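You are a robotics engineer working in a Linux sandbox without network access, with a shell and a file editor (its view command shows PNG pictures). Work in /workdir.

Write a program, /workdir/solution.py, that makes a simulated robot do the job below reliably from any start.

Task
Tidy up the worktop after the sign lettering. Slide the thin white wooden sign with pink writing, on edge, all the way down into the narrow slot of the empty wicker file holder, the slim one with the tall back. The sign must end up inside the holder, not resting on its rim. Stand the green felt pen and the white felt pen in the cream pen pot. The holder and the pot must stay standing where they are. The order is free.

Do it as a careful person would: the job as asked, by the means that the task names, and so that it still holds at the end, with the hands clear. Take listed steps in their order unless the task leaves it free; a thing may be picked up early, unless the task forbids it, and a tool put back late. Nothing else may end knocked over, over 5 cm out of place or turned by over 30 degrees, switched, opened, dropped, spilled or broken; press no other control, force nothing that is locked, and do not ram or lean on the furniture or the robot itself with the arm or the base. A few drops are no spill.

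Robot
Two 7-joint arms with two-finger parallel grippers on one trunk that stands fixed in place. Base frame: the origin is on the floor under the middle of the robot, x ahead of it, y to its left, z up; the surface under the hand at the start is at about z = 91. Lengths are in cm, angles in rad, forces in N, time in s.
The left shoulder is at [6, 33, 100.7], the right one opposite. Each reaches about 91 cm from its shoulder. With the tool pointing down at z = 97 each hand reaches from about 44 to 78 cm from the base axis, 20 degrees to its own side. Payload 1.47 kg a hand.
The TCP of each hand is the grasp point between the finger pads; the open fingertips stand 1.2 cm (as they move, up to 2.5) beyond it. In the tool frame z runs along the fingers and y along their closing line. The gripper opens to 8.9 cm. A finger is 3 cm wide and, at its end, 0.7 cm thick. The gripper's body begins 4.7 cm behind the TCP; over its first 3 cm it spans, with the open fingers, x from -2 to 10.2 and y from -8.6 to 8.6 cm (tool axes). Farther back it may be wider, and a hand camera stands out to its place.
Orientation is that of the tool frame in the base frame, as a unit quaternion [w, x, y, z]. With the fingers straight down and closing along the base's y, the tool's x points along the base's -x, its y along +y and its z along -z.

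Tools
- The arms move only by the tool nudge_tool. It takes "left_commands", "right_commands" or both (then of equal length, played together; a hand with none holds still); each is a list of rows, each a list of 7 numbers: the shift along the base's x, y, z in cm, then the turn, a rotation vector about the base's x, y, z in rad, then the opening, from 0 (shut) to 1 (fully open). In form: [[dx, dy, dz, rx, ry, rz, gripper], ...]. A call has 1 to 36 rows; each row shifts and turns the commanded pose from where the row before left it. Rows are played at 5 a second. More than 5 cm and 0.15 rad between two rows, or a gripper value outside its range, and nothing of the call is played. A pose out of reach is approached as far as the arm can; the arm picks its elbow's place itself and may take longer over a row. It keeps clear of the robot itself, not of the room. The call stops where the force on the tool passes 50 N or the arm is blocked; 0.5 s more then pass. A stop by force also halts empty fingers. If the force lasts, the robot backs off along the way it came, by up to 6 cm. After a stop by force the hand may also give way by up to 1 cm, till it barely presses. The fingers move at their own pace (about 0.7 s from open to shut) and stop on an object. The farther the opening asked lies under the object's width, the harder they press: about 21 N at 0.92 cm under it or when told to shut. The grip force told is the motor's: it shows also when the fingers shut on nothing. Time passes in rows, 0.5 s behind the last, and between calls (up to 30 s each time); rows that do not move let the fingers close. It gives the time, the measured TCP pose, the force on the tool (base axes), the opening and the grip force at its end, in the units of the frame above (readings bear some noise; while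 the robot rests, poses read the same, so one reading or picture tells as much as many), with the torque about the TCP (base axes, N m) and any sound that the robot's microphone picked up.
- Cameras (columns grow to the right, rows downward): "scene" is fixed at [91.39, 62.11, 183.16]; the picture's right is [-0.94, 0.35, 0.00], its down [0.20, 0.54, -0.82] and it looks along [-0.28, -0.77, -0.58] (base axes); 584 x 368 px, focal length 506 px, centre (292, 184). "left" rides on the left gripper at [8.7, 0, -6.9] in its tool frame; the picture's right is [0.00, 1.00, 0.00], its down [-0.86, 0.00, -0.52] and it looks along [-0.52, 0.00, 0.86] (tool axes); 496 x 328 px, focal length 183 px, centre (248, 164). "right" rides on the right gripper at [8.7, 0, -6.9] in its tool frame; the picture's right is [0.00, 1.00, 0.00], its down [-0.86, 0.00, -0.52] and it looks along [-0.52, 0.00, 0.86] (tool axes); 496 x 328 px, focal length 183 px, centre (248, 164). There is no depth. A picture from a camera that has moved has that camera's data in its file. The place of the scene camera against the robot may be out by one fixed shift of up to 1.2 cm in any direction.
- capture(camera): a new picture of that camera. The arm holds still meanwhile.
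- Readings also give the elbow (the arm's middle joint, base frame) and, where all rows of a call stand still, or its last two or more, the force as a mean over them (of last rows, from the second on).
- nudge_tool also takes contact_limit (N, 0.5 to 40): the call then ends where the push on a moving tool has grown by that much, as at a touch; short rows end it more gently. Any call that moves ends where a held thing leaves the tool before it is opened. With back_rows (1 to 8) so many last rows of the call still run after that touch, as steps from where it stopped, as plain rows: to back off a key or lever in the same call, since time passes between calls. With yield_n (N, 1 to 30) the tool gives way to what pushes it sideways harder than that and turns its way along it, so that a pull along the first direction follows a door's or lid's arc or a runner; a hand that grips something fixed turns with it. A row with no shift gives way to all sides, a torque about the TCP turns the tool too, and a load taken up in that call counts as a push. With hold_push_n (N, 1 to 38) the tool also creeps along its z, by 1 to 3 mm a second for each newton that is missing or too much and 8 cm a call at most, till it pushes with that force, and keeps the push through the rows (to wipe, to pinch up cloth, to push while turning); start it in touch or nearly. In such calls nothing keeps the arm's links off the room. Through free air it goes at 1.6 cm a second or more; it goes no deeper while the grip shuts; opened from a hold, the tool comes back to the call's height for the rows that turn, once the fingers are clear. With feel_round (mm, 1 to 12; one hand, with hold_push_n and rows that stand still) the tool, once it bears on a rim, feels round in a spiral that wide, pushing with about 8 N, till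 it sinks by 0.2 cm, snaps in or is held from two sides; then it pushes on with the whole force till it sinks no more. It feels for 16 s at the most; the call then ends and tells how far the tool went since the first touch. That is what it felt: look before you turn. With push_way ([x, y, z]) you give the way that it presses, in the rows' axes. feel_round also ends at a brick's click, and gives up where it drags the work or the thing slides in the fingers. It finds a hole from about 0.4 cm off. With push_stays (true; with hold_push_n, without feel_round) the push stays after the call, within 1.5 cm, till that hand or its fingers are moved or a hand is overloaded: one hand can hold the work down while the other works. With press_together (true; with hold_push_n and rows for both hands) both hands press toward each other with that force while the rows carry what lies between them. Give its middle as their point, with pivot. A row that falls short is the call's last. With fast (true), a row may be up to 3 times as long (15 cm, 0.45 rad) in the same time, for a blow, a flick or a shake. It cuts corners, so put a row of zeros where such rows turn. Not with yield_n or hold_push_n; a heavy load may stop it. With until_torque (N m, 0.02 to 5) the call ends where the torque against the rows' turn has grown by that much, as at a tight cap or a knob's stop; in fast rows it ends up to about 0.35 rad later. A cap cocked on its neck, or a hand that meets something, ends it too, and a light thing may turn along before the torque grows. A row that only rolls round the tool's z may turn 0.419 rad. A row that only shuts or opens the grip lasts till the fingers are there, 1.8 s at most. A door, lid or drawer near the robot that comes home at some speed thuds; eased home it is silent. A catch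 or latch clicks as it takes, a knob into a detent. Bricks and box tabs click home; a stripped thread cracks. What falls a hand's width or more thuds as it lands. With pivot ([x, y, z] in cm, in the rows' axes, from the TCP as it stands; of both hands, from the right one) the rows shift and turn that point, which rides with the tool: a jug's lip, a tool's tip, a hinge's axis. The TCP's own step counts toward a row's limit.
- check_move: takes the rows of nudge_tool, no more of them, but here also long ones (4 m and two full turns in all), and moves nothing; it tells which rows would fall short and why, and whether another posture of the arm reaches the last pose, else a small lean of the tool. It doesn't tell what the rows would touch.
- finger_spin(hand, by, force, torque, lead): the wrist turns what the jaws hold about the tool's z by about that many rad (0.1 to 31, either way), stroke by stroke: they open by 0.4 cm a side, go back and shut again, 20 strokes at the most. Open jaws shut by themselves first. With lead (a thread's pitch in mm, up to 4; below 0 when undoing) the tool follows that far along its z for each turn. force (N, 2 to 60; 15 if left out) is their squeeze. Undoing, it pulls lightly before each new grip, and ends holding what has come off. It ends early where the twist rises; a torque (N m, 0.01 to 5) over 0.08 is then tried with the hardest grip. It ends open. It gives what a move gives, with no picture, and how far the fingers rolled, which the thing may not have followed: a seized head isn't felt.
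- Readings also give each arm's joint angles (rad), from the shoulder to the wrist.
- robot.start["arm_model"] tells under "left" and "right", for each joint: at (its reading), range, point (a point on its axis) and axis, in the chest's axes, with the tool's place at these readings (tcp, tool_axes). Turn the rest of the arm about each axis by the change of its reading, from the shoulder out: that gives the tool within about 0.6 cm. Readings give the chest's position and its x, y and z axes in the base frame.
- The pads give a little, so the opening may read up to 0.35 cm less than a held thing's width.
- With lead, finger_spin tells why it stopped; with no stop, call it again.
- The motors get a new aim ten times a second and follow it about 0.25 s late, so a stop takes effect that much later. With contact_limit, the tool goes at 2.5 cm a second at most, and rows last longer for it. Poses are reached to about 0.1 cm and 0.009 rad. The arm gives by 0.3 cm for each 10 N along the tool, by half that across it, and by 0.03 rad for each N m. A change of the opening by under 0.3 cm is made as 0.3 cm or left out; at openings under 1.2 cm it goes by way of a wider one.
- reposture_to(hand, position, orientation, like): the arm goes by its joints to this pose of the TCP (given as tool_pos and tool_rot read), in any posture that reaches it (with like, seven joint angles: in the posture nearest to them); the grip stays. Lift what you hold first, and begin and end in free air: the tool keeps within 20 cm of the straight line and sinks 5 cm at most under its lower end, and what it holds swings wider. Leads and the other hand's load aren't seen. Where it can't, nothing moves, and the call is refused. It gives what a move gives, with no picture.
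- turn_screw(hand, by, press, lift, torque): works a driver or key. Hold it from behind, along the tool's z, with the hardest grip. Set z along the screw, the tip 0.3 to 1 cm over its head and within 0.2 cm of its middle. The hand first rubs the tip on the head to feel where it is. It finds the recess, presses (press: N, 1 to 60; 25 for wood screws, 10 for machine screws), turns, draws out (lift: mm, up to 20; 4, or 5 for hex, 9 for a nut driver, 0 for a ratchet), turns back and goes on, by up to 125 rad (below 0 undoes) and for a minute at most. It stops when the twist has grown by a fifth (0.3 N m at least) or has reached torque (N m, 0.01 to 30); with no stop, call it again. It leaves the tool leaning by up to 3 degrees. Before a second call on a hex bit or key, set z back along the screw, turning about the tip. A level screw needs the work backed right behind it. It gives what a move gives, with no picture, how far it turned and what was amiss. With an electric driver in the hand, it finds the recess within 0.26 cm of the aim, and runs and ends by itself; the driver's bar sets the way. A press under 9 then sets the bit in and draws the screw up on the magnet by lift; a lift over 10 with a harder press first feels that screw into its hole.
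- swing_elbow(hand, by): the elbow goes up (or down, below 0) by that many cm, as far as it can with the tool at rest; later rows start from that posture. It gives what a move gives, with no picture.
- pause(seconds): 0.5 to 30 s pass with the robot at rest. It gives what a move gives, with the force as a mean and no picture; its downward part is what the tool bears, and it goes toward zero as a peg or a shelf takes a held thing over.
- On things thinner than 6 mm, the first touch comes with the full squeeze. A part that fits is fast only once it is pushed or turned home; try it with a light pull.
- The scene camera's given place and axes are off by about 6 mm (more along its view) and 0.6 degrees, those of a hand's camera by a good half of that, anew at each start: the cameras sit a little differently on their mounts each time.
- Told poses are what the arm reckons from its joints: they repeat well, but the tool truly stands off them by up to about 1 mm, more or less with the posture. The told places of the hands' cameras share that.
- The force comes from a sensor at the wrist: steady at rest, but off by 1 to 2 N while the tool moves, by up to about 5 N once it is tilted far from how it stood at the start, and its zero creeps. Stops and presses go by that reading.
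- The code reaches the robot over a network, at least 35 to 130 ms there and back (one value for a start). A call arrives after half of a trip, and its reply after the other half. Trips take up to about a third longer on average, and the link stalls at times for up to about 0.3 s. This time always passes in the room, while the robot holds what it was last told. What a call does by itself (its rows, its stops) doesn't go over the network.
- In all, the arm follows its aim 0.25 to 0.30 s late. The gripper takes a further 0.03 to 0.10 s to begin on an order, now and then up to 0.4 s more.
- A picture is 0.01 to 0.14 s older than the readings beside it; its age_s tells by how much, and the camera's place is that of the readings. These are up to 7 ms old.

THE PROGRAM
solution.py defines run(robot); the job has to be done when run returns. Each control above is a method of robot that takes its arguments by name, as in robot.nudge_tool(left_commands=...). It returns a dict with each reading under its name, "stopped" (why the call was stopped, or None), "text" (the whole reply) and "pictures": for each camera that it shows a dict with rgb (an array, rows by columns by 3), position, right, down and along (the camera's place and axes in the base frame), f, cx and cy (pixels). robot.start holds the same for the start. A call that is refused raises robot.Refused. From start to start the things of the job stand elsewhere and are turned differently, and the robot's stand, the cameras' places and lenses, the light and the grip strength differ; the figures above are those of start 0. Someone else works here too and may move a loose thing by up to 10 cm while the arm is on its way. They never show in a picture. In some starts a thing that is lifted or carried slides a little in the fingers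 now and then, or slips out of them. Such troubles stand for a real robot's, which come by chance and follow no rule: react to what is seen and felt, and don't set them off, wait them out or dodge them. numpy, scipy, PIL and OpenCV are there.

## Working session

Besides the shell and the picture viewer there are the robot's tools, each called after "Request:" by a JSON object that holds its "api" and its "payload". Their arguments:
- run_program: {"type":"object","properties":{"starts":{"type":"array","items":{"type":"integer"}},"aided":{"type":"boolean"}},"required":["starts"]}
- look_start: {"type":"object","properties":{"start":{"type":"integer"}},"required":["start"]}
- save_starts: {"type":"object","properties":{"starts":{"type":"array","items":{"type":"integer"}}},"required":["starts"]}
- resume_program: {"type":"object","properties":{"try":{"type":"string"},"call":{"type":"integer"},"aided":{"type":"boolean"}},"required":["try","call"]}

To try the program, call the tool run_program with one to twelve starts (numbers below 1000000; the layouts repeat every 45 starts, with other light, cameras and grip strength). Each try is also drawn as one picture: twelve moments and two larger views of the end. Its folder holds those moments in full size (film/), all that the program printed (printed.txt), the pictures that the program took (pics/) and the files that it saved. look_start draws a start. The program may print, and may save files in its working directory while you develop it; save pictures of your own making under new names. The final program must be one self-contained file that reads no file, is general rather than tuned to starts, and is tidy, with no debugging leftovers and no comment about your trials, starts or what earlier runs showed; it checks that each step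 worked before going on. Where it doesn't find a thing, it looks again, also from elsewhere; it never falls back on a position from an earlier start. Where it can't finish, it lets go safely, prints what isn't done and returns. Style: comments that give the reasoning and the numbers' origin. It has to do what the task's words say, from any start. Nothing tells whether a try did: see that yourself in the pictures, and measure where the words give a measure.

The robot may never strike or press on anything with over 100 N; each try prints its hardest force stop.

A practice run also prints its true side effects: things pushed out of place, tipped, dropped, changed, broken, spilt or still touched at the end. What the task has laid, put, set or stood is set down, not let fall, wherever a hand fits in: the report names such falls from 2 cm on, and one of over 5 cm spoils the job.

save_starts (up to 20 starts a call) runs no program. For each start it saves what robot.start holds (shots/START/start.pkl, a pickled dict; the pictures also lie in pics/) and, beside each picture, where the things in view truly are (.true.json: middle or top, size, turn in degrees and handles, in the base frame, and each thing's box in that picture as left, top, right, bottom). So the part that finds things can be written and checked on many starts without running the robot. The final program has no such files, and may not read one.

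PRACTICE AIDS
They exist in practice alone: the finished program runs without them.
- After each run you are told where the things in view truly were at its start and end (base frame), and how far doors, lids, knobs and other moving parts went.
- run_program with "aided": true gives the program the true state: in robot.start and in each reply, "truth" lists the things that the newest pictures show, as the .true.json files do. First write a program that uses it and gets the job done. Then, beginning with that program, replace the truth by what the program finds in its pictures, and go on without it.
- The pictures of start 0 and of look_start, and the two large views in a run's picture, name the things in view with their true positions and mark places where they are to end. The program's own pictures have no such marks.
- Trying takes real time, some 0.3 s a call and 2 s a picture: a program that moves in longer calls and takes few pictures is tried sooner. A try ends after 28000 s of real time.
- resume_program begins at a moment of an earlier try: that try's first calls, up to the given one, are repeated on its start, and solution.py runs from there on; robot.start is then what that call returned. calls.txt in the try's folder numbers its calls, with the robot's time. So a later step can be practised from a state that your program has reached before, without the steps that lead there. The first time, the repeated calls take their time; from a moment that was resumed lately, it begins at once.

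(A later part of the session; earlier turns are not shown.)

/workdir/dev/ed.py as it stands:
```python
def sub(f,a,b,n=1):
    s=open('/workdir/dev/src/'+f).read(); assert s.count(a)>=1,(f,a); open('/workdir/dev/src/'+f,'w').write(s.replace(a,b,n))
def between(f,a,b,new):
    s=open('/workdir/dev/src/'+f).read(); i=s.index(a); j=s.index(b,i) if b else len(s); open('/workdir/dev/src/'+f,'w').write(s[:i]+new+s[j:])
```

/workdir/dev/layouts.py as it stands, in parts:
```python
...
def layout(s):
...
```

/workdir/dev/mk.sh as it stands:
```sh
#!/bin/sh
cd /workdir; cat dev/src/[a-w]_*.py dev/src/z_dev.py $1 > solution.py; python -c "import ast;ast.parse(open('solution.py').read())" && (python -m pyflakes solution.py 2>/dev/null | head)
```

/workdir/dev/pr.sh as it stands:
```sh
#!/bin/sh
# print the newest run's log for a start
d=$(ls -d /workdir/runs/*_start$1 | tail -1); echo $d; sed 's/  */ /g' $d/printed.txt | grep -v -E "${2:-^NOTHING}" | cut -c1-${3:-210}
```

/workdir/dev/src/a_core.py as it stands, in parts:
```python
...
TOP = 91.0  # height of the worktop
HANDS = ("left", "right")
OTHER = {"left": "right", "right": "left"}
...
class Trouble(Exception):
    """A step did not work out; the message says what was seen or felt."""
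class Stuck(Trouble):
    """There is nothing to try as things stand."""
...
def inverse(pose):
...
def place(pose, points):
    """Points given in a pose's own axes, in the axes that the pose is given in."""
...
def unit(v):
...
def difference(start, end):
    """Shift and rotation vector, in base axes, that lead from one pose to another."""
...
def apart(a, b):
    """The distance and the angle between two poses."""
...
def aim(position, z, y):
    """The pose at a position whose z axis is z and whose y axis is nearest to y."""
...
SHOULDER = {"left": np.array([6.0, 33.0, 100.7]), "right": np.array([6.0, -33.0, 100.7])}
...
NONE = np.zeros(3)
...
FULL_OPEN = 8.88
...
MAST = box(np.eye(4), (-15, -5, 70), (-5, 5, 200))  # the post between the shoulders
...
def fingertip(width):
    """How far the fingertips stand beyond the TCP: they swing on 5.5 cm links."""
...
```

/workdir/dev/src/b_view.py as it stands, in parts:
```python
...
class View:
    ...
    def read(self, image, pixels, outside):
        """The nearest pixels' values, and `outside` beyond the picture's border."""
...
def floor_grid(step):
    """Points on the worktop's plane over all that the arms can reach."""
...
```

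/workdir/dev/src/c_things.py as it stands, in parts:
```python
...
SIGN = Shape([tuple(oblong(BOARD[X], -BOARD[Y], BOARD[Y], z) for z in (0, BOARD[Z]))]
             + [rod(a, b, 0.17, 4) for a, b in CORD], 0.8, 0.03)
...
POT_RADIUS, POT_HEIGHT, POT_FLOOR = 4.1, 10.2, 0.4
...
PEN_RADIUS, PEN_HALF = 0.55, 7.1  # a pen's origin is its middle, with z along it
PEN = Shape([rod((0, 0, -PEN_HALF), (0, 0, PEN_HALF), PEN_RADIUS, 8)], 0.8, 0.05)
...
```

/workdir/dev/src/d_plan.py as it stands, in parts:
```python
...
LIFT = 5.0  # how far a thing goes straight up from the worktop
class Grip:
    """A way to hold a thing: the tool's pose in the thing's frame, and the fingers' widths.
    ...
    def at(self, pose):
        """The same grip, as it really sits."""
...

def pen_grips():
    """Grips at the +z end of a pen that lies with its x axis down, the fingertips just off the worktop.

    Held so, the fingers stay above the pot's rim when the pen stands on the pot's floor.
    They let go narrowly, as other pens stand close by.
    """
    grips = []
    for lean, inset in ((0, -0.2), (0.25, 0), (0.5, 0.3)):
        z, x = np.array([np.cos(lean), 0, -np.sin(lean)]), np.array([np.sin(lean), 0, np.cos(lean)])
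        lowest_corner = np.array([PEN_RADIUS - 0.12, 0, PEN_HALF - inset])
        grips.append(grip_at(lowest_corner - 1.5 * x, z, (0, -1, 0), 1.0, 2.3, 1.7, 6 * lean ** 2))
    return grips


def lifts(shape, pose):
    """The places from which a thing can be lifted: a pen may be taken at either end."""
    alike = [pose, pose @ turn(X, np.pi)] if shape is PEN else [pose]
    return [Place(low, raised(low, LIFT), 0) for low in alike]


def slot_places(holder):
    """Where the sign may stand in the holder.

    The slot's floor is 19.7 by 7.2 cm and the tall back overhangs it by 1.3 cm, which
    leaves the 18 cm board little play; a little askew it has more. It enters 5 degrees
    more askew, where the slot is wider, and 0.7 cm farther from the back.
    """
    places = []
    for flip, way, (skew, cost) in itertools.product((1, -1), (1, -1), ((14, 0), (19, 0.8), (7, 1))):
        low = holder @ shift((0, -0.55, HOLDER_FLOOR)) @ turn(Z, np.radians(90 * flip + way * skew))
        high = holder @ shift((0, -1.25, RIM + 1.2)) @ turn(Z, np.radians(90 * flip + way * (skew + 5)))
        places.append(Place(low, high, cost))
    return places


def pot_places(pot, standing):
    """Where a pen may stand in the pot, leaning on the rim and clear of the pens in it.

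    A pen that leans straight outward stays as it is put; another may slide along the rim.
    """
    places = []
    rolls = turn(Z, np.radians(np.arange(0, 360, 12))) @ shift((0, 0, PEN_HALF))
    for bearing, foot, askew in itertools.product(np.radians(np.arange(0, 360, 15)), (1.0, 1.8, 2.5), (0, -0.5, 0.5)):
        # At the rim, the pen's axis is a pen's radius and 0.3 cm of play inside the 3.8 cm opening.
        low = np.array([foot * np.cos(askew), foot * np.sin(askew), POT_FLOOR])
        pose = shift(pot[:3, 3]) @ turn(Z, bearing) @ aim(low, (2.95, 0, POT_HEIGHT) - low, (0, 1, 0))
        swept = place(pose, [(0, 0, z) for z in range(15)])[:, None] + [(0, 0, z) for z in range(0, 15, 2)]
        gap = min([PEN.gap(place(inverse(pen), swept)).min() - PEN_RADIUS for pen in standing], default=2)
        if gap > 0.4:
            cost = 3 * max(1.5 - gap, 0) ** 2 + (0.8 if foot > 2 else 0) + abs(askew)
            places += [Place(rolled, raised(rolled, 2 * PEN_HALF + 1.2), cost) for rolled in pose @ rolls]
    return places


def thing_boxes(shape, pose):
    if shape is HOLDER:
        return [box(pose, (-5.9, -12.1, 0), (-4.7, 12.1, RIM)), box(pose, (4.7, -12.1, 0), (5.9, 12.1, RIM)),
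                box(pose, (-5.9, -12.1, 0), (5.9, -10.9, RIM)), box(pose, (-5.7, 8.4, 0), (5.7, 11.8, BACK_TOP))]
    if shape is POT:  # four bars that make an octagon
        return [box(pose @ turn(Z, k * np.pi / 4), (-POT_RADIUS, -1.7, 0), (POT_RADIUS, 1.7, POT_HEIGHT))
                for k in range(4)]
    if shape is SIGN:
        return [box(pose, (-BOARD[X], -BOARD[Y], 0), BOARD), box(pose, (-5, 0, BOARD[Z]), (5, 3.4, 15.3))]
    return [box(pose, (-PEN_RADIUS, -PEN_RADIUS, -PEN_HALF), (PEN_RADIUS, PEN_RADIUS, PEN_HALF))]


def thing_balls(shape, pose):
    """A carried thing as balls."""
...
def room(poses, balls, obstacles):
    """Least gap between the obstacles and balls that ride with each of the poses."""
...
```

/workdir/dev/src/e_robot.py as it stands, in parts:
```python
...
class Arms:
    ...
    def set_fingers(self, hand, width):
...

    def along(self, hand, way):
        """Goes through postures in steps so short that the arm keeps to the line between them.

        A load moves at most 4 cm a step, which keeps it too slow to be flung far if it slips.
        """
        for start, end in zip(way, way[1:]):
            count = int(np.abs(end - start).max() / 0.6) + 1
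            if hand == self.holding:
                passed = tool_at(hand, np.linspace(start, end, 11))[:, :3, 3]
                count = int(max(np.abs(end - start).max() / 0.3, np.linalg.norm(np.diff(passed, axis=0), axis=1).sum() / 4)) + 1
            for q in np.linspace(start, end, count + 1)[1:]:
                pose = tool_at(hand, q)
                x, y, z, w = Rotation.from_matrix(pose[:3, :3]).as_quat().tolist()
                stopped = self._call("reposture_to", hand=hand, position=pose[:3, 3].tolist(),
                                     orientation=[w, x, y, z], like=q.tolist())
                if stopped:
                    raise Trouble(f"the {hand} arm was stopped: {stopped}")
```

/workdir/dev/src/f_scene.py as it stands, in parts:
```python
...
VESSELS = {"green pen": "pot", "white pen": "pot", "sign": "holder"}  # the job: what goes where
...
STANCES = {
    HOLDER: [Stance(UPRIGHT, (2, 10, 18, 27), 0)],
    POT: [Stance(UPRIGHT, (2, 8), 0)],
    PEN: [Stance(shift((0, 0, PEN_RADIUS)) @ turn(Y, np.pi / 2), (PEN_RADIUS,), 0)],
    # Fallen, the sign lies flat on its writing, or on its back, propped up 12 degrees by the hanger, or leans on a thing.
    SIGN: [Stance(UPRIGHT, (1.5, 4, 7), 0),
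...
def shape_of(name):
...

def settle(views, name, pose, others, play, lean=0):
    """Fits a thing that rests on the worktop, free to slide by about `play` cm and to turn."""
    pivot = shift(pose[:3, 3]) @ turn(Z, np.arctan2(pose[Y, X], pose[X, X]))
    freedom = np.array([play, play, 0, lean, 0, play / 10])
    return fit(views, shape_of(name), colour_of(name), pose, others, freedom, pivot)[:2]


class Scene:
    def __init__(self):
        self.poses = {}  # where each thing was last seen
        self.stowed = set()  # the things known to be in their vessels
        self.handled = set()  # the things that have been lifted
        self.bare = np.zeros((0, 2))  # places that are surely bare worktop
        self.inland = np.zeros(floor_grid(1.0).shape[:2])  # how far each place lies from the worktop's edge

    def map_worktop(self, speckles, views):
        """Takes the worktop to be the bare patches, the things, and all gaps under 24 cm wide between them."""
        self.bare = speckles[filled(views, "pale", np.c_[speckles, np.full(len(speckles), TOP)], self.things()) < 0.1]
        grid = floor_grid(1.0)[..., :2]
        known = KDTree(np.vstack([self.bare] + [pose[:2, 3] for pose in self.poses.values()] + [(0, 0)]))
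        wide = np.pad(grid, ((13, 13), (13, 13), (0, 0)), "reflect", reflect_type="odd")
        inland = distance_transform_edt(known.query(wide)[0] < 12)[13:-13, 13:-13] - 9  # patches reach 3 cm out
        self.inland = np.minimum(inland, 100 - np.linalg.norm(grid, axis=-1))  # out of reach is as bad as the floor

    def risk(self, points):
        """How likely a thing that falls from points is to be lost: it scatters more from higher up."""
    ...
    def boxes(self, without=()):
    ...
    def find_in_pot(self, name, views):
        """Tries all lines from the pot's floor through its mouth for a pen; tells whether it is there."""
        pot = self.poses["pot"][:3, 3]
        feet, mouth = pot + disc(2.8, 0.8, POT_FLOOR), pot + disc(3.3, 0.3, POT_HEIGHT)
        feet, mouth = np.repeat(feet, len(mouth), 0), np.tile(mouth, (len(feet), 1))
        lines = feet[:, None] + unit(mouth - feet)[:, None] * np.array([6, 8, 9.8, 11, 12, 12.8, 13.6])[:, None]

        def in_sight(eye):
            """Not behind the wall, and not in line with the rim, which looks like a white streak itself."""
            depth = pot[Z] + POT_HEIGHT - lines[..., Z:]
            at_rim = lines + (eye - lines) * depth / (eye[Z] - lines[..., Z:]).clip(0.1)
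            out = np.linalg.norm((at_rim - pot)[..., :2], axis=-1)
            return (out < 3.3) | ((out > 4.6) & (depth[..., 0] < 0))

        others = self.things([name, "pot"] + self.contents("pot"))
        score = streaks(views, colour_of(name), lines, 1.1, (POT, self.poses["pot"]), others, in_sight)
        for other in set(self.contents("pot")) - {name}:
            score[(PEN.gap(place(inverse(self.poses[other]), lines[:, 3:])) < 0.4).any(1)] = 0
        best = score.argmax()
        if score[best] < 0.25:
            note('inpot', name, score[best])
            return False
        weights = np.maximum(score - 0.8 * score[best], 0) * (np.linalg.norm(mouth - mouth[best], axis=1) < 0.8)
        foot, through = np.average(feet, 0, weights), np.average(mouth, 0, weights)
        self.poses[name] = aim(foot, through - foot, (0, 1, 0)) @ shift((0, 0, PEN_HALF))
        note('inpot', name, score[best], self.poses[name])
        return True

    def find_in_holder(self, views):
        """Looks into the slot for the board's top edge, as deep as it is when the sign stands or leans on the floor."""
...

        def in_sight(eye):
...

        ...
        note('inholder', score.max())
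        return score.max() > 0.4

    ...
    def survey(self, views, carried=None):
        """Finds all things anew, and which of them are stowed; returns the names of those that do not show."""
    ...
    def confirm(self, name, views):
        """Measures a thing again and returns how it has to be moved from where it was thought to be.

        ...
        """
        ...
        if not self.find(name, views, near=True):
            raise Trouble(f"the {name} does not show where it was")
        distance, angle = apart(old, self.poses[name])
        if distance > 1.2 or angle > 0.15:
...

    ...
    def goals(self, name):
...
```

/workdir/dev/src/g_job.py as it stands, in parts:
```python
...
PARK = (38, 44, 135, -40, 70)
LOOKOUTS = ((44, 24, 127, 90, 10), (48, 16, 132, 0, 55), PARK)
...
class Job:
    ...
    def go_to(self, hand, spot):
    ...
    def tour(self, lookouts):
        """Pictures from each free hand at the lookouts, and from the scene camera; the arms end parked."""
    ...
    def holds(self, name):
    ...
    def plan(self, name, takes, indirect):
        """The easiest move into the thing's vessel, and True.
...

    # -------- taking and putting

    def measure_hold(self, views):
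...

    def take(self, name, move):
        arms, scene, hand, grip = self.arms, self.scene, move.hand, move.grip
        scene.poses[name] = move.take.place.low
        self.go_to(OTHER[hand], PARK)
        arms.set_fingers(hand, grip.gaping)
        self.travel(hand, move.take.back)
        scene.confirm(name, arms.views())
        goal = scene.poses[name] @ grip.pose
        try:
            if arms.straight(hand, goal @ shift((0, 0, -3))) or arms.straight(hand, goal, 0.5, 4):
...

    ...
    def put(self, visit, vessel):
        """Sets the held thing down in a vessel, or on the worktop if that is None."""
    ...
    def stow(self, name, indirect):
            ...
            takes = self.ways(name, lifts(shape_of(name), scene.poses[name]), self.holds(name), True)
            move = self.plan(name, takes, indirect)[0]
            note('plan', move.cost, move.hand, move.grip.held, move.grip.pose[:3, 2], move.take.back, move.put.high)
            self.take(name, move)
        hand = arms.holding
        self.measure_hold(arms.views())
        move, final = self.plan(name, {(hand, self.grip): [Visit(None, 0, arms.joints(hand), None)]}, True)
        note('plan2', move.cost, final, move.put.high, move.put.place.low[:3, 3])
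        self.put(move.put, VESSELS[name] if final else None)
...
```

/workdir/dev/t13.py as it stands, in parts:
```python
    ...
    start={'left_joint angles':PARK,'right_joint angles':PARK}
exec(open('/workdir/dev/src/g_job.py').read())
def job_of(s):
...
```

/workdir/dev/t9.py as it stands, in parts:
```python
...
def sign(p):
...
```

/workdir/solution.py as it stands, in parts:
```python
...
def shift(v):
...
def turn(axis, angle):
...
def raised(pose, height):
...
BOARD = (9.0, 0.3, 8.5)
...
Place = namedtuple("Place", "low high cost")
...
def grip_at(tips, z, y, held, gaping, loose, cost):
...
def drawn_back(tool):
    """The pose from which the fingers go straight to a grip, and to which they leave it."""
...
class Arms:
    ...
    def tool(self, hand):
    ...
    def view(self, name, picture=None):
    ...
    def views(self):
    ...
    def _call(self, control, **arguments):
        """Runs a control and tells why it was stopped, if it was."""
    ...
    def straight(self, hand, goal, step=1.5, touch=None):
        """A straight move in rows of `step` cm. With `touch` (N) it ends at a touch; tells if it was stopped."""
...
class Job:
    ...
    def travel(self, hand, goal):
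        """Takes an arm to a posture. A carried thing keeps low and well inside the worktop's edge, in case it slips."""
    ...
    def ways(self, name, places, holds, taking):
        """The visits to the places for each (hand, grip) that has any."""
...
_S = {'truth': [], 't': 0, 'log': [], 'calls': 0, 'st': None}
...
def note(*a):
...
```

```bash
cd /workdir; cat > dev/t29.py <<'E'
exec(open('/workdir/dev/lib.py').read()); exec(open('/workdir/dev/layouts.py').read())
d=lambda P:min(np.linalg.norm((P[:3,3]-SHOULDER[h])[:2]) for h in HANDS)
R=[]
for s in range(45):
    w=layout(s); e=w['green'][1,3]-5.6
    R.append([d(w['pot']),w['pot'][1,3]-e,d(w['holder']),w['holder'][1,3]-e,d(w['sign']),w['sign'][1,3]-e,d(w['green']),d(w['white']),np.linalg.norm((w['pot']-w['green'])[:2,3]),np.linalg.norm((w['holder']-w['sign'])[:2,3])])
R=np.array(R)
for n,c in zip('pot_d pot_edge holder_d holder_edge sign_d sign_edge green_d white_d pen_way sign_way'.split(),R.T): print(n,np.percentile(c,[0,10,25,50,75,90,100]).round())
E
python dev/t29.py; grep -h -B3 -A3 "slipped" runs/02*/printed.txt | sed 's/  */ /g' | grep -E "shut|slipped|TROUBLE|plan2" | cut -c1-200
```

```text
pot_d [50. 63. 68. 75. 81. 83. 87.]
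pot_edge [-16.   0.   9.  17.  21.  24.  30.]
holder_d [36. 48. 56. 66. 78. 84. 86.]
holder_edge [10. 25. 30. 35. 39. 45. 50.]
sign_d [31. 40. 43. 50. 63. 69. 75.]
sign_edge [33. 39. 46. 50. 54. 56. 58.]
green_d [34. 41. 45. 52. 56. 57. 62.]
white_d [32. 39. 46. 51. 53. 55. 60.]
pen_way [ 8. 16. 20. 27. 32. 34. 39.]
sign_way [11. 20. 22. 27. 32. 37. 44.]
[58|67] plan2 0.89 True [ 0.1 0.46 0.27 1.59 -0.22 -0.32 0.13] [80.82 -5.19 98.45]
The green pen: it slipped out of the fingers.
[59|70] TROUBLE green pen TRUE ['[69.6, -43.7, 6.2] y77.0 t53', '[52.0, -12.1, 91.5] y0.0 t89', '[83.6, -3.4, 98.5] y167.0 t0', '[82.4, -1.4, 98.5] y167.0 t0']
[176|201] plan2 5.08 True [ 1.06 0.27 -0.17 1.42 -1.08 1.8 1.07] [52.72 12.86 91.6 ]
The sign: it slipped out of the fingers.
[179|206] TROUBLE sign TRUE ['[90.2, 35.0, 93.0] y159.0 t90']
[103|120] plan2 4.14 True [ 0.15 0.19 0.11 1.92 0.01 -0.33 -0.03] [ 76.18 -14.86 98.49]
The white pen: it slipped out of the fingers.
[113|132] TROUBLE white pen TRUE ['[78.8, -15.6, 98.0] y96.0 t26', '[71.0, 7.9, 91.5] y97.0 t89', '[80.2, -14.7, 98.5] y52.0 t2', '[80.0, -15.6, 98.1] y57.0 t24']
[57|68] plan2 1.22 True [ 0.38 0.13 -0.17 1.93 1.06 -0.51 -0.78] [ 73.71 -35.26 98.45]
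The green pen: it slipped out of the fingers.
[60|74] TROUBLE green pen TRUE ['[55.5, -2.5, 91.5] y-51.0 t89', '[45.9, -6.4, 91.5] y-45.0 t89', '[75.9, -32.0, 98.5] y169.0 t0', '[77.2, -33.9, 98.5] y169.0 t0']
[199|229] plan2 1.81 False [ 0.06 0.58 0.13 1.05 0.8 1.45 -1.55] [67. 8. 91.]
The sign: it slipped out of the fingers.
[200|234] TROUBLE sign TRUE ['[69.3, 26.3, 93.0] y-96.0 t90']
[59|73] plan2 0.87 True [ 0.02 0.4 0.1 1.68 -0.24 -0.38 0.15] [ 83.29 -21.11 98.45]
The green pen: it slipped out of the fingers.
[61|77] TROUBLE green pen TRUE ['[61.3, -15.5, 91.5] y6.0 t89', '[57.0, -17.1, 91.5] y0.0 t89', '[86.1, -22.6, 98.5] y97.0 t0', '[87.5, -20.8, 98.5] y97.0 t0']
[151|177] plan2 3.50 True [ 0.32 0.5 -0.06 1.27 -1.49 0.54 1.53] [ 85.24 -18.63 98.45]
The white pen: it slipped out of the fingers.
[156|185] TROUBLE white pen TRUE ['[83.2, -20.8, 98.5] y101.0 t8', '[62.8, -4.4, 91.5] y9.0 t89', '[86.1, -22.6, 98.5] y97.0 t0', '[87.5, -20.8, 98.5] y97.0 t0']
[251|302] shut sign 2.73 [0.1, -0.2, -0.2] TRUE ['[69.5, 26.2, 98.7] y-162.0 t0']
The sign: it slipped out of the fingers.
[252|304] TROUBLE sign TRUE ['[67.7, 30.7, 93.0] y-159.0 t90']
[299|379] plan2 3.11 True [-0.09 0.81 0.62 0.94 1.17 0.57 1.5 ] [85.41 2.28 91.6 ]
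The sign: it slipped out of the fingers.
[301|384] TROUBLE sign TRUE ['[68.4, 29.4, 93.0] y-151.0 t90']
[99|117] shut white pen 1.09 [0.3, 0.1, -0.1] TRUE ['[80.7, -5.3, 98.5] y113.0 t8', '[52.0, -12.1, 91.5] y0.0 t89', '[82.4, -1.4, 98.5] y167.0 t0', '[83.6, -3.4, 98.5] y167.0 t0']
The white pen: it slipped out of the fingers.
[100|120] TROUBLE white pen TRUE ['[80.7, -5.3, 98.5] y113.0 t8', '[52.1, -13.2, 91.5] y1.0 t89', '[82.4, -1.4, 98.5] y167.0 t0', '[83.6, -3.4, 98.5] y167.0 t0']
[147|173] shut white pen 1.09 [0.1, -0.1, 0.1] TRUE ['[80.7, -5.3, 98.5] y113.0 t8', '[52.1, -13.2, 91.5] y1.0 t89', '[82.4, -1.4, 98.5] y167.0 t0', '[83.6, -3.4, 98.5] y167.0 t0']
The white pen: it slipped out of the fingers.
[148|175] TROUBLE white pen TRUE ['[80.7, -5.3, 98.5] y113.0 t8', '[52.1, -13.4, 91.5] y0.0 t89', '[82.4, -1.4, 98.5] y167.0 t0', '[83.6, -3.4, 98.5] y167.0 t0']
[247|283] plan2 4.57 True [ 0.94 0.27 -0.01 1.41 -1.12 1.83 1.07] [52.72 12.84 91.6 ]
The sign: it slipped out of the fingers.
[253|296] TROUBLE sign TRUE ['[82.5, 24.6, 93.0] y144.0 t90']
```

```bash
cd /workdir; tail -3 runs/022_start6/calls.txt | cut -c1-200; sh dev/pr.sh 6 'inpot|find (holder|pot)' 200 | tail -14; cat dev/x7.py | head -50; cat dev/common.py
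```

```text
344 427.2 s reposture_to
345 427.3 s capture
346 427.4 s capture
[253|296] TROUBLE sign TRUE ['[82.5, 24.6, 93.0] y144.0 t90']
[257|298] find sign 0.83 <[78.12 18.58 91.3 ] x[-0.81 0.58 0. ] z[0.58 0.81 0. ]> [0.25 0.83 0.54] ERR [ 0.1 0.2 -0.03] true yaw 144.0 tilt 90
[286|337] find sign 0.97 <[78.18 18.54 91.3 ] x[-0.81 0.58 0. ] z[0.58 0.81 0. ]> [0.97 0.9 0.56] ERR [ 0.13 0.17 -0.03] true yaw 144.0 tilt 90
The sign: no grip serves to bring it there.
[286|337] TROUBLE sign TRUE ['[82.5, 24.6, 93.0] y144.0 t90']
[316|381] find sign 0.98 <[78.18 18.51 91.3 ] x[-0.81 0.58 0. ] z[0.58 0.81 0. ]> [0.98 0.91 0.56] ERR [ 0.14 0.14 -0.03] true yaw 144.0 tilt 90
The sign: no grip serves to bring it there.
[316|381] TROUBLE sign TRUE ['[82.5, 24.6, 93.0] y144.0 t90']
[346|427] find sign 0.97 <[78.21 18.5 91.3 ] x[-0.81 0.58 0. ] z[0.58 0.81 0. ]> [0.97 0.9 0.57] ERR [ 0.15 0.14 -0.03] true yaw 144.0 tilt 90
The sign: no grip serves to bring it there.
[346|427] TROUBLE sign TRUE ['[82.5, 24.6, 93.0] y144.0 t90']
Not done: the sign is not in the holder.
[346|427] RESULT {'green pen', 'white pen'}
cpu 78 pics 105 .
def best(h,p,R):
    Q=ik_all(h,np.array(p,float),R)
    if not len(Q): return None,1e9
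    f=fk(h,Q); c=-f['E'][:,2]+30*np.maximum(abs(Q[:,6])-2,0)+10*abs(Q[:,2])+5*abs(Q[:,4])+50*np.maximum(Q[:,3]-2.4,0)
    return Q[c.argmin()],c.min()
def frame(z,y):
    z=np.array(z,float);z/=np.linalg.norm(z);y=np.array(y,float);y/=np.linalg.norm(y); return np.stack([np.cross(y,z),y,z],1)
def run(robot):
    b=B(robot); log=[]
    np.set_printoptions(precision=2,suppress=True,linewidth=200)
    def rep(h,p,R):
        q,c=best(h,p,R); q0=np.array(b.st[h+'_joint angles'])
        n=int(np.ceil(abs(q-q0).max()/.7))
        for i in range(1,n+1):
            qi=q0+(q-q0)*i/n; f=fk(h,qi)
            t=b.st['t']
            try:
                b.st=robot.reposture_to(hand=h,position=list(map(float,f['p'])),orientation=R2q(f['R']),like=list(map(float,qi)))
                print(h,i,n,f['p'],'dq',np.array(b.st[h+'_joint angles'])-qi,'dp',b.pose(h)[0]-f['p'],round(b.st['t']-t,1),b.st['stopped'])
            except robot.Refused as e: print(h,i,n,f['p'],'refused',e)
        print(b.st['text'])
    b.go('left',[35,25,120]); b.go('right',[35,-30,120])
    R=frame([0,np.cos(.1),-np.sin(.1)],[1,0,0])
    R=R if R[2,0]>0 else R@Rz(180)
    rep('right',[42,-10,121],R)
    for yaw in(90,180):
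        rep('left',[42,14,112],Rz(yaw)@DOWN)
        for g in (1,.5,.07):
            b.go('left',g=g,tail=4); r=b.cap('right'); log.append((dict(b.st),r['pictures']['right']))
    r=b.cap('scene'); log.append((dict(b.st),r['pictures']['scene']))
    r=b.cap('left'); log.append((dict(b.st),r['pictures']['left']))
    pickle.dump(log,open('log.pkl','wb'))
import json,pickle,numpy as np,cv2,os
from PIL import Image
def load(s): return pickle.load(open(f'/workdir/shots/{s}/start.pkl','rb'))
_T={}
def truth(s):
    """things of layout s (merged over the starts with the same layout)"""
    if s in _T: return _T[s]
    out={'lying':[], 'red':[]}
    for k in range(s%45,1000,45):
        if not os.path.exists(f'/workdir/shots/{k}'): continue
        for c in ['scene','right','left']:
            for t in json.load(open(f'/workdir/shots/{k}/pics/000_{c}.true.json'))['things']:
                p=t.get('centre',t.get('top'))
                if t['name']=='leaflet basket': out['holder']=(p[0],p[1],t['yaw'])
                elif t['name'] in('band pot','pen pot'): out['pot']=(p[0],p[1],t['yaw'])
                elif t['name']=='wooden plaque': out['sign']=(p[0],p[1],t['yaw'])
                elif t['name']=='felt pen':
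                    key='lying' if t['tilt']>45 else 'red'
                    e=(p[0],p[1],t['yaw'])
                    if e not in out[key]: out[key].append(e)
    _T[s]=out
    return out
def proj(p,P):
    d=np.asarray(P,float)-np.asarray(p['position'])
    z=d@np.asarray(p['along'])
    return np.stack([p['cx']+p['f']*(d@np.asarray(p['right']))/z,p['cy']+p['f']*(d@np.asarray(p['down']))/z],-1)
def place(pts,x,y,yaw,z=91.):
    c,s=np.cos(np.radians(yaw)),np.sin(np.radians(yaw))
    return np.asarray(pts,float)@np.array([[c,s,0],[-s,c,0],[0,0,1]])+[x,y,z]
def ray(p,u,v):
    d=np.asarray(p['along'])+(u-p['cx'])/p['f']*np.asarray(p['right'])+(v-p['cy'])/p['f']*np.asarray(p['down'])
    return d/np.linalg.norm(d)
def grid(ims,n):
    ims=list(ims)
    while len(ims)%n: ims.append(ims[0]*0)
    return np.vstack([np.hstack(ims[i:i+n]) for i in range(0,len(ims),n)])
def loadpic(path):
    p=json.load(open(path.replace('.png','.json')))
    for k in('position','right','down','along'): p[k]=np.array(p[k])
    p['rgb']=np.array(Image.open(path).convert('RGB'))
    return p
```

```bash
cd /workdir; cp -r dev/src dev/src_v3; cat > dev/x8.py <<'E'

def presses():
    out=[]
    for face,x,lean,b in itertools.product((1,-1),(-6,0,6),(0.35,0.7,1.0),np.radians(np.arange(0,360,30))):
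        way,normal=np.array([np.cos(b),0,np.sin(b)]),np.array([0,face,0.])
        z=np.sin(lean)*way-np.cos(lean)*normal; up=np.cos(lean)*way+np.sin(lean)*normal
        out.append(grip_at(np.array([x,face*BOARD[Y],BOARD[Z]/2])+1.5*up,z,np.cross(z,up),0,0,0,0.3*lean+0.05*abs(x)))
    return out
def _run(robot):
    j=Job(robot); a=j.arms; S=j.scene
    S.poses={'holder':shift((52.7,12.9,91)),'pot':shift((86,-21,91))}
    a.views()
    for t in _S['truth']:
        if t['name']=='leaflet basket': S.poses['holder']=shift((*t['centre'][:2],91))@turn(Z,np.radians(t['yaw']))
    S.poses['sign']=shift((78.1,18.4,91.3))@turn(Z,np.radians(144))@turn(X,np.pi/2)
    note('start','sign',S.poses['sign']); print(S.poses['holder'])
    low=S.poses['sign']; v=np.array([-8,6,0.])
    w=j.ways('sign',[Place(low,shift(v)@low,0)],list(itertools.product(HANDS,presses())),True)
    c=sorted([(vi.cost+g.cost,h,i,g,vi) for i,((h,g),vs) in enumerate(w.items()) for vi in vs],key=lambda r:r[0])
    print(len(c),[(round(r[0],1),r[1],(low@r[3].pose)[:3,2]) for r in c[:4]])
    _,h,_,g,vi=c[0]
    a.asked[h]=0; j.travel(h,vi.back); goal=low@g.pose
    a.straight(h,raised(goal,1)); print(a.straight(h,raised(goal,-1),0.2,3),a.tool(h)[:3,3]-goal[:3,3],a.readings[h+'_contact_force'])
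    for push in(4,8):
        n=8
        a._call('nudge_tool',**{h+'_commands':[list(v/2/n)+[0,0,0,0]]*n},hold_push_n=push,push_way=[0,0,-1])
        print(a.readings['text'][:500]); a.view('scene'); note('dragged','sign'); print(a.tool(h)[:3,3]-goal[:3,3])
    a.straight(h,drawn_back(a.tool(h))); a.views(); note('end','sign')
E
sh dev/mk.sh dev/x8.py; cp solution.py /tmp/sol_test.py
```

```text
(no output)
```

Request:
{"api": "resume_program", "payload": {"try": "022_start6", "call": 286, "aided": true}}

```text
start 6: the program ran to its end; ended at 353 s after 16 calls; force stops 0; side effects: none; picture: runs/023_start6/film.png
truly, at the start (base frame, cm): felt pen middle [55.5, -16.0, 91.5], turned 0.0 degrees; band pot top [82.0, -3.0, 91.4], turned 77.0 degrees; felt pen middle [52.0, -12.1, 91.5], turned 0.0 degrees; wooden plaque middle [77.6, 24.0, 98.7], turned 125.0 degrees; leaflet basket middle [53.0, 13.2, 105.8], turned -42.0 degrees
truly, at the end (base frame, cm): felt pen middle [80.7, -5.3, 98.5], turned 113.0 degrees; band pot top [82.0, -3.0, 91.4], turned 77.0 degrees; felt pen middle [79.4, -2.2, 98.5], turned 101.0 degrees; wooden plaque middle [74.5, 30.7, 93.0], turned 143.0 degrees; leaflet basket middle [53.0, 13.2, 105.8], turned -42.0 degrees; felt pen middle [82.4, -1.4, 98.5], turned 167.0 degrees; pen pot middle [82.0, -3.0, 96.0], turned 77.0 degrees; felt pen middle [83.6, -3.4, 98.5], turned 167.0 degrees
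truly, parts that move: peninsula cupboard door turns from 0 (shut) to 88 (open) degrees: 0 at the start, 0 to 0 on the way, 0 at the end
 1.321, 0.48, 0.925, -1.452]
left_elbow: [28.3, 38.49, 119.59]
right_tool_pos: [37.97, -43.99, 135.04]
right_tool_rot: [-0.195, 0.771, 0.281, 0.538]
right_contact_force: [-0.3, -0.8, -0.3]
right_torque: [0.08, -0.06, 0.07]
right_opening: 1.68
right_grasp_force
[10|348] dragged sign  TRUE ['[78.6, 27.6, 93.0] y143.0 t90']
[-4.    3.   -0.01]
t: 350.6
left_tool_pos: [72.53, 28.22, 94.41]
left_tool_rot: [0.187, 0.788, -0.51, 0.291]
left_contact_force: [2.4, -1.7, 7.2]
left_torque: [-0.01, -0.03, -0.01]
left_opening: 0.0
left_grasp_force: 17.2
left_joint angles: [-0.445, 0.585, 0.442, 1.534, 0.557, 0.897, -1.564]
left_elbow: [25.09, 39.6, 122.51]
right_tool_pos: [37.96, -44.0, 135.04]
right_tool_rot: [-0.195, 0.771, 0.281, 0.538]
right_contact_force: [-0.4, -0.8, -0.3]
right_torque: [0.07, -0.06, 0.07]
right_opening: 1.68
right_grasp_f
[12|351] dragged sign  TRUE ['[74.7, 30.6, 93.0] y143.0 t90']
[-7.9   6.   -0.01]
[16|353] end sign  TRUE ['[74.5, 30.7, 93.0] y143.0 t90']
cpu 1 pics 9                                                                                                                                                                                                                                                                                                                                                                                                                                                                                                                                                                                                                                                                                                                                                                                                                                                                                                                                                                                                                                                                                                                                                                                                                                                                                                                  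                                                                                                                                                                                                                                            .
```

```bash
cd /workdir; cat > /tmp/e1.py <<'E'
exec(open('/workdir/dev/ed.py').read())
between('d_plan.py','def pen_grips():','def lifts(', '''def pen_grips():
    """Grips at the +z end of a pen that lies with its x axis down, the fingertips just off the worktop.

    Held so, the fingers stay above the pot's rim when the pen stands on the pot's floor.
    They let go narrowly, as other pens stand close by. A hand that leans reaches farther.
    """
    grips = []
    for lean, flip in itertools.product((0, 0.25, 0.5, 0.75, 1.0), (1, -1)):
        z, x = np.array([np.cos(lean), 0, -np.sin(lean)]), np.array([np.sin(lean), 0, np.cos(lean)])
        lowest_corner = np.array([PEN_RADIUS - 0.12, 0, PEN_HALF + 0.2 - lean])
        grips.append(grip_at(lowest_corner - 1.5 * x, z, (0, flip, 0), 1.0, 2.3, 1.7, 6 * lean ** 2))
    return grips


def press(pose, point, bearing, lean, width):
    """Fingers whose lowest corners are at a point, leaning toward a bearing, as a grip on a thing at a pose."""
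    tool = shift(point) @ turn(Z, bearing) @ turn(Y, np.pi - lean) @ turn(Z, np.pi) @ shift((1.5, 0, -fingertip(width)))
    return Grip(inverse(pose) @ tool, width, width, width, lean)


def presses(shape, pose, way):
    """How fingertips can drag a lying thing along a way: on top of the board, or like a rake behind a pen.

    A rake that overhangs by more than 0.7 rad would wedge the pen against the worktop.
    """
    if shape is SIGN:
        spots = place(pose, [(x, np.sign(pose[Z, Y]) * BOARD[Y], z) for x in (-6.5, 0, 6.5) for z in (2, 6.5)])
        choices = itertools.product(spots, np.radians(np.arange(-120, 121, 30)), (0.35, 0.7, 1.0))
        return [press(pose, *choice, 0) for choice in choices] if abs(pose[Z, Y]) > 0.95 else []
    behind = np.cross(pose[:3, Z], (0, 0, 1))
    behind *= -np.sign(behind @ way)
    point = pose[:3, 3] + 2 * behind + (0, 0, 0.15 - PEN_RADIUS)
    leans = (0, 0.35, 0.7) if -behind @ unit(way) > 0.93 else ()
    return [press(pose, point, np.arctan2(behind[Y], behind[X]), lean, 5) for lean in leans]


''')
between('d_plan.py','def pot_places(','def thing_boxes(', '''def pot_places(pot, standing):
    """Where a pen may stand in the pot, leaning on the rim: the places that leave most room to the pens in it.

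    It leans straight outward, since it would roll along the rim otherwise.
    """
    places = []
    feet = ((1.8, 0), (0.9, 0.1), (2.4, 0.8), (0, 0.8), (-1.5, 1.5))  # how far out its foot is, and the cost
    for bearing, (foot, cost) in itertools.product(np.radians(np.arange(0, 360, 15)), feet):
        # At the rim, the pen's axis is a pen's radius and 0.3 cm of play inside the 3.8 cm opening.
        low = np.array([foot, 0, POT_FLOOR + 0.05])
        pose = shift(pot[:3, 3]) @ turn(Z, bearing) @ aim(low, (2.95, 0, POT_HEIGHT) - low, (0, 1, 0))
        swept = place(pose, [(0, 0, z) for z in range(15)])[:, None] + [(0, 0, z) for z in range(15)]
        gap = min([PEN.gap(place(inverse(pen), swept)).min() - PEN_RADIUS for pen in standing], default=2)
        places.append((cost + 3 * max(1.5 - gap, 0) ** 2, pose))
    rolls = turn(Z, np.radians(np.arange(0, 360, 12))) @ shift((0, 0, PEN_HALF))
    least = min(cost for cost, _ in places)
    return [Place(low, raised(low, 2 * PEN_HALF + 1.2), cost)
            for cost, pose in places if cost < least + 4 for low in pose @ rolls]


''')
sub('f_scene.py','''        self.bare = np.zeros''','''        self.doubted = {}  # where a thing failed to show at a close look
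        self.bare = np.zeros''')
sub('f_scene.py','''        self.inland = np.minimum(inland, 100 - np.linalg.norm(grid, axis=-1))  # out of reach is as bad as the floor''',
'''        self.inland = np.minimum(inland, 92 - remoteness(grid))  # out of reach is as bad as the floor''')
sub('f_scene.py','''def settle(''','''def remoteness(points):
    """Level distance from the nearer shoulder. The fingers reach 69 cm straight down, and 90 cm leaning."""
    return np.min([np.linalg.norm(points[..., :2] - at[:2], axis=-1) for at in SHOULDER.values()], 0)


def settle(''')
sub('f_scene.py','if score[best] < 0.25:','if score[best] < 0.19:')
sub('f_scene.py','return score.max() > 0.4','return score.max() > 0.07')
sub('f_scene.py','''            raise Trouble(f"the {name} does not show where it was")
''','''            # The arm may hide it. That is believed once a survey has found it in the same place again.
            doubted, self.doubted[name] = self.doubted.get(name), old
            if doubted is None or apart(doubted, old)[0] > 1.2:
                raise Trouble(f"the {name} does not show where it was")
''')
s=open('/workdir/dev/src/f_scene.py').read()
s+='''
    def drags(self, name):
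        """Straight, free ways over the worktop for a lying thing; first those that end within easy reach, in the open."""
        pose, obstacles = self.poses[name], self.boxes([name]) + [MAST]
        balls, found = thing_balls(shape_of(name), np.eye(4)), []
        for bearing, length in itertools.product(np.radians(np.arange(0, 360, 20)), (6, 12, 18)):
            way = length * np.array([np.cos(bearing), np.sin(bearing), 0])
            passed = shift(np.linspace(NONE, way, 10)) @ pose
            gaps, end = room(passed, balls, obstacles), place(passed[-1], balls[:, :3])
            if gaps.min() > min(gaps[0] - 0.3, 1.5) and self.risk(end).mean() < 0.7:
                cost = 0.15 * max(remoteness(end).max() - 60, 0) + 0.3 * max(9 - gaps[-1], 0) + 0.03 * length
                found.append(Place(pose, passed[-1], cost + 3 * self.risk(end + (0, 0, LIFT)).mean()))
        return sorted(found, key=lambda drag: drag.cost)
'''
open('/workdir/dev/src/f_scene.py','w').write(s)
sub('e_robot.py','''    def along(self''','''    def wipe(self, hand, way):
        """Moves along a level way at 2.5 cm a second, pressing down with 5 N."""
        count = min(int(np.linalg.norm(way) / 0.5) + 1, 36)
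        row = (way / count).tolist() + [0.0, 0.0, 0.0, self.asked[hand] / FULL_OPEN]
        self._call("nudge_tool", **{hand + "_commands": [row] * count}, hold_push_n=5, push_way=[0, 0, -1])

    def along(self''')
sub('g_job.py','''    # -------- taking and putting
''','''    def plan_drag(self, name):
        """The hand, its press and its visit for the best drag that an arm can do."""
        for drag in self.scene.drags(name):
            grips = presses(shape_of(name), drag.low, difference(drag.low, drag.high)[0])
            ways = self.ways(name, [drag], list(itertools.product(HANDS, grips)), True)
            if choices := [(hand, grip, visit) for hand, grip in ways for visit in ways[hand, grip]]:
                return min(choices, key=lambda choice: choice[1].cost + choice[2].cost)
        raise Stuck("the fingers can neither grip it nor drag it nearer")

    # -------- taking and putting

    def approach(self, name, hand, grip, visit):
        """Brings the fingers in front of a grip, looks once more, and returns the tool's pose for the grip."""
        self.scene.poses[name] = visit.place.low
        self.go_to(OTHER[hand], PARK)
        self.arms.set_fingers(hand, grip.gaping)
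        self.travel(hand, visit.back)
        self.scene.confirm(name, self.arms.views())
        return self.scene.poses[name] @ grip.pose

    def drag(self, name):
        """Draws a lying thing that no grip serves for to a better place."""
        arms, (hand, grip, visit) = self.arms, self.plan_drag(name)
        goal, way = self.approach(name, hand, grip, visit), difference(visit.place.low, visit.place.high)[0]
        note('drag', name, self.scene.poses[name], way, goal)
        if not arms.straight(hand, raised(goal, 1), 0.8, 4):
            arms.straight(hand, raised(goal, -1), 0.2, 3)
        if abs(arms.tool(hand)[Z, 3] - goal[Z, 3]) < 0.6:
            arms.wipe(hand, way)
            self.scene.poses[name] = shift(way) @ self.scene.poses[name]
        note('dragged', name, self.scene.poses[name], arms.readings[hand + '_contact_force'])
        arms.straight(hand, drawn_back(raised(arms.tool(hand), 1)), 0.8)
        self.survey(self.tour(LOOKOUTS))
''')
sub('g_job.py','''        scene.poses[name] = move.take.place.low
        self.go_to(OTHER[hand], PARK)
        arms.set_fingers(hand, grip.gaping)
        self.travel(hand, move.take.back)
        scene.confirm(name, arms.views())
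        goal = scene.poses[name] @ grip.pose
''','''        goal = self.approach(name, hand, grip, move.take)
''')
sub('g_job.py','''            move = self.plan(name, takes, indirect)[0]
''','''            try:
                move = self.plan(name, takes, indirect)[0]
            except Stuck:
                if indirect and VESSELS[name] in scene.poses:
                    return self.drag(name)
                raise
''')
E
python /tmp/e1.py; sh dev/mk.sh
cat > dev/t30.py <<'E'
exec(open('/workdir/dev/t13.py').read().split("if __name__")[0])
def prep(s):
    j=job_of(s); S=j.scene; g=floor_grid(1.0)[...,:2]; e=S.poses['green pen'][1,3]-5.6
    S.inland=np.minimum(np.minimum(g[...,1]-e,e+67-g[...,1]),92-remoteness(g)); j.e=e
    return j
def solve(j,n):
    S=j.scene; out=[]
    for leg in range(4):
        try:
            try:
                m,final=j.plan(n,j.ways(n,lifts(shape_of(n),S.poses[n]),j.holds(n),True),True); S.poses[n]=m.put.place.low
                out.append(f"{'put' if final else 'rest'}{m.cost:.0f}")
                if final: return True,out
            except Stuck:
                h,g,v=j.plan_drag(n); S.poses[n]=v.place.high; out.append(f'drag{np.linalg.norm((v.place.high-v.place.low)[:3,3]):.0f}')
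        except Stuck: break
    return False,out
if __name__=='__main__':
    kind=sys.argv[1]
    for seed in range(int(sys.argv[2]),int(sys.argv[3])):
        r=np.random.default_rng(seed); s=seed%45; j=prep(s); S=j.scene
        while True:
            if kind=='sign':
                n='sign'; t=min(r.uniform(size=2)); a,b=S.poses[n],S.poses['holder']
                yaw=np.arctan2(a[1,0],a[0,0])+t*r.uniform(-2,2)+r.normal(0,.2); k=1 if r.uniform()<.75 else 2
                p=a[:3,3]*(1-t)+b[:3,3]*t+np.r_[r.normal(0,3+4*t,2),0]
                P=shift(p)@turn(Z,yaw)@shift((0,-6 if k==1 else 6,0))@STANCES[SIGN][k].pose; W=[n]
            else:
                n='white pen'; t=r.uniform(.3,1); a,b=S.poses[n],S.poses['pot']; k=0
                p=a[:3,3]*(1-t)+b[:3,3]*t+np.r_[r.normal(0,3+7*t,2),0]; p[2]=TOP
                P=shift(p)@turn(Z,r.uniform(0,6.3))@STANCES[PEN][0].pose; W=[n,'green pen']
            B=thing_balls(shape_of(n),np.eye(4)); gap=room(P,B,S.boxes(W)); c=place(P,B[:,:3]).mean(0)
            if gap>-0.4 and j.e+1<c[1]<j.e+66: break
        S.poses[n]=P
        for pen in ('green pen','white pen'):
            if pen!=n:
                G=S.goals(pen); S.poses[pen]=min(G,key=lambda p:p.cost).low; S.stowed.add(pen)
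        t0=time.time(); ok,out=solve(j,n)
        print(seed,'OK ' if ok else 'BAD',f'k{k} d{remoteness(c):.0f} gap{gap:.1f}',' '.join(out),f'{time.time()-t0:.0f}s',flush=True)
E
export OMP_NUM_THREADS=1 OPENBLAS_NUM_THREADS=1; (timeout 560 python dev/t30.py sign 0 90 > /tmp/cs.txt 2>&1 &) ; timeout 560 python dev/t30.py pen 0 90 > /tmp/cp.txt 2>&1; paste /tmp/cs.txt /tmp/cp.txt | column -t -s$'\t' | head -70
```

```text
bash: column: command not found
```

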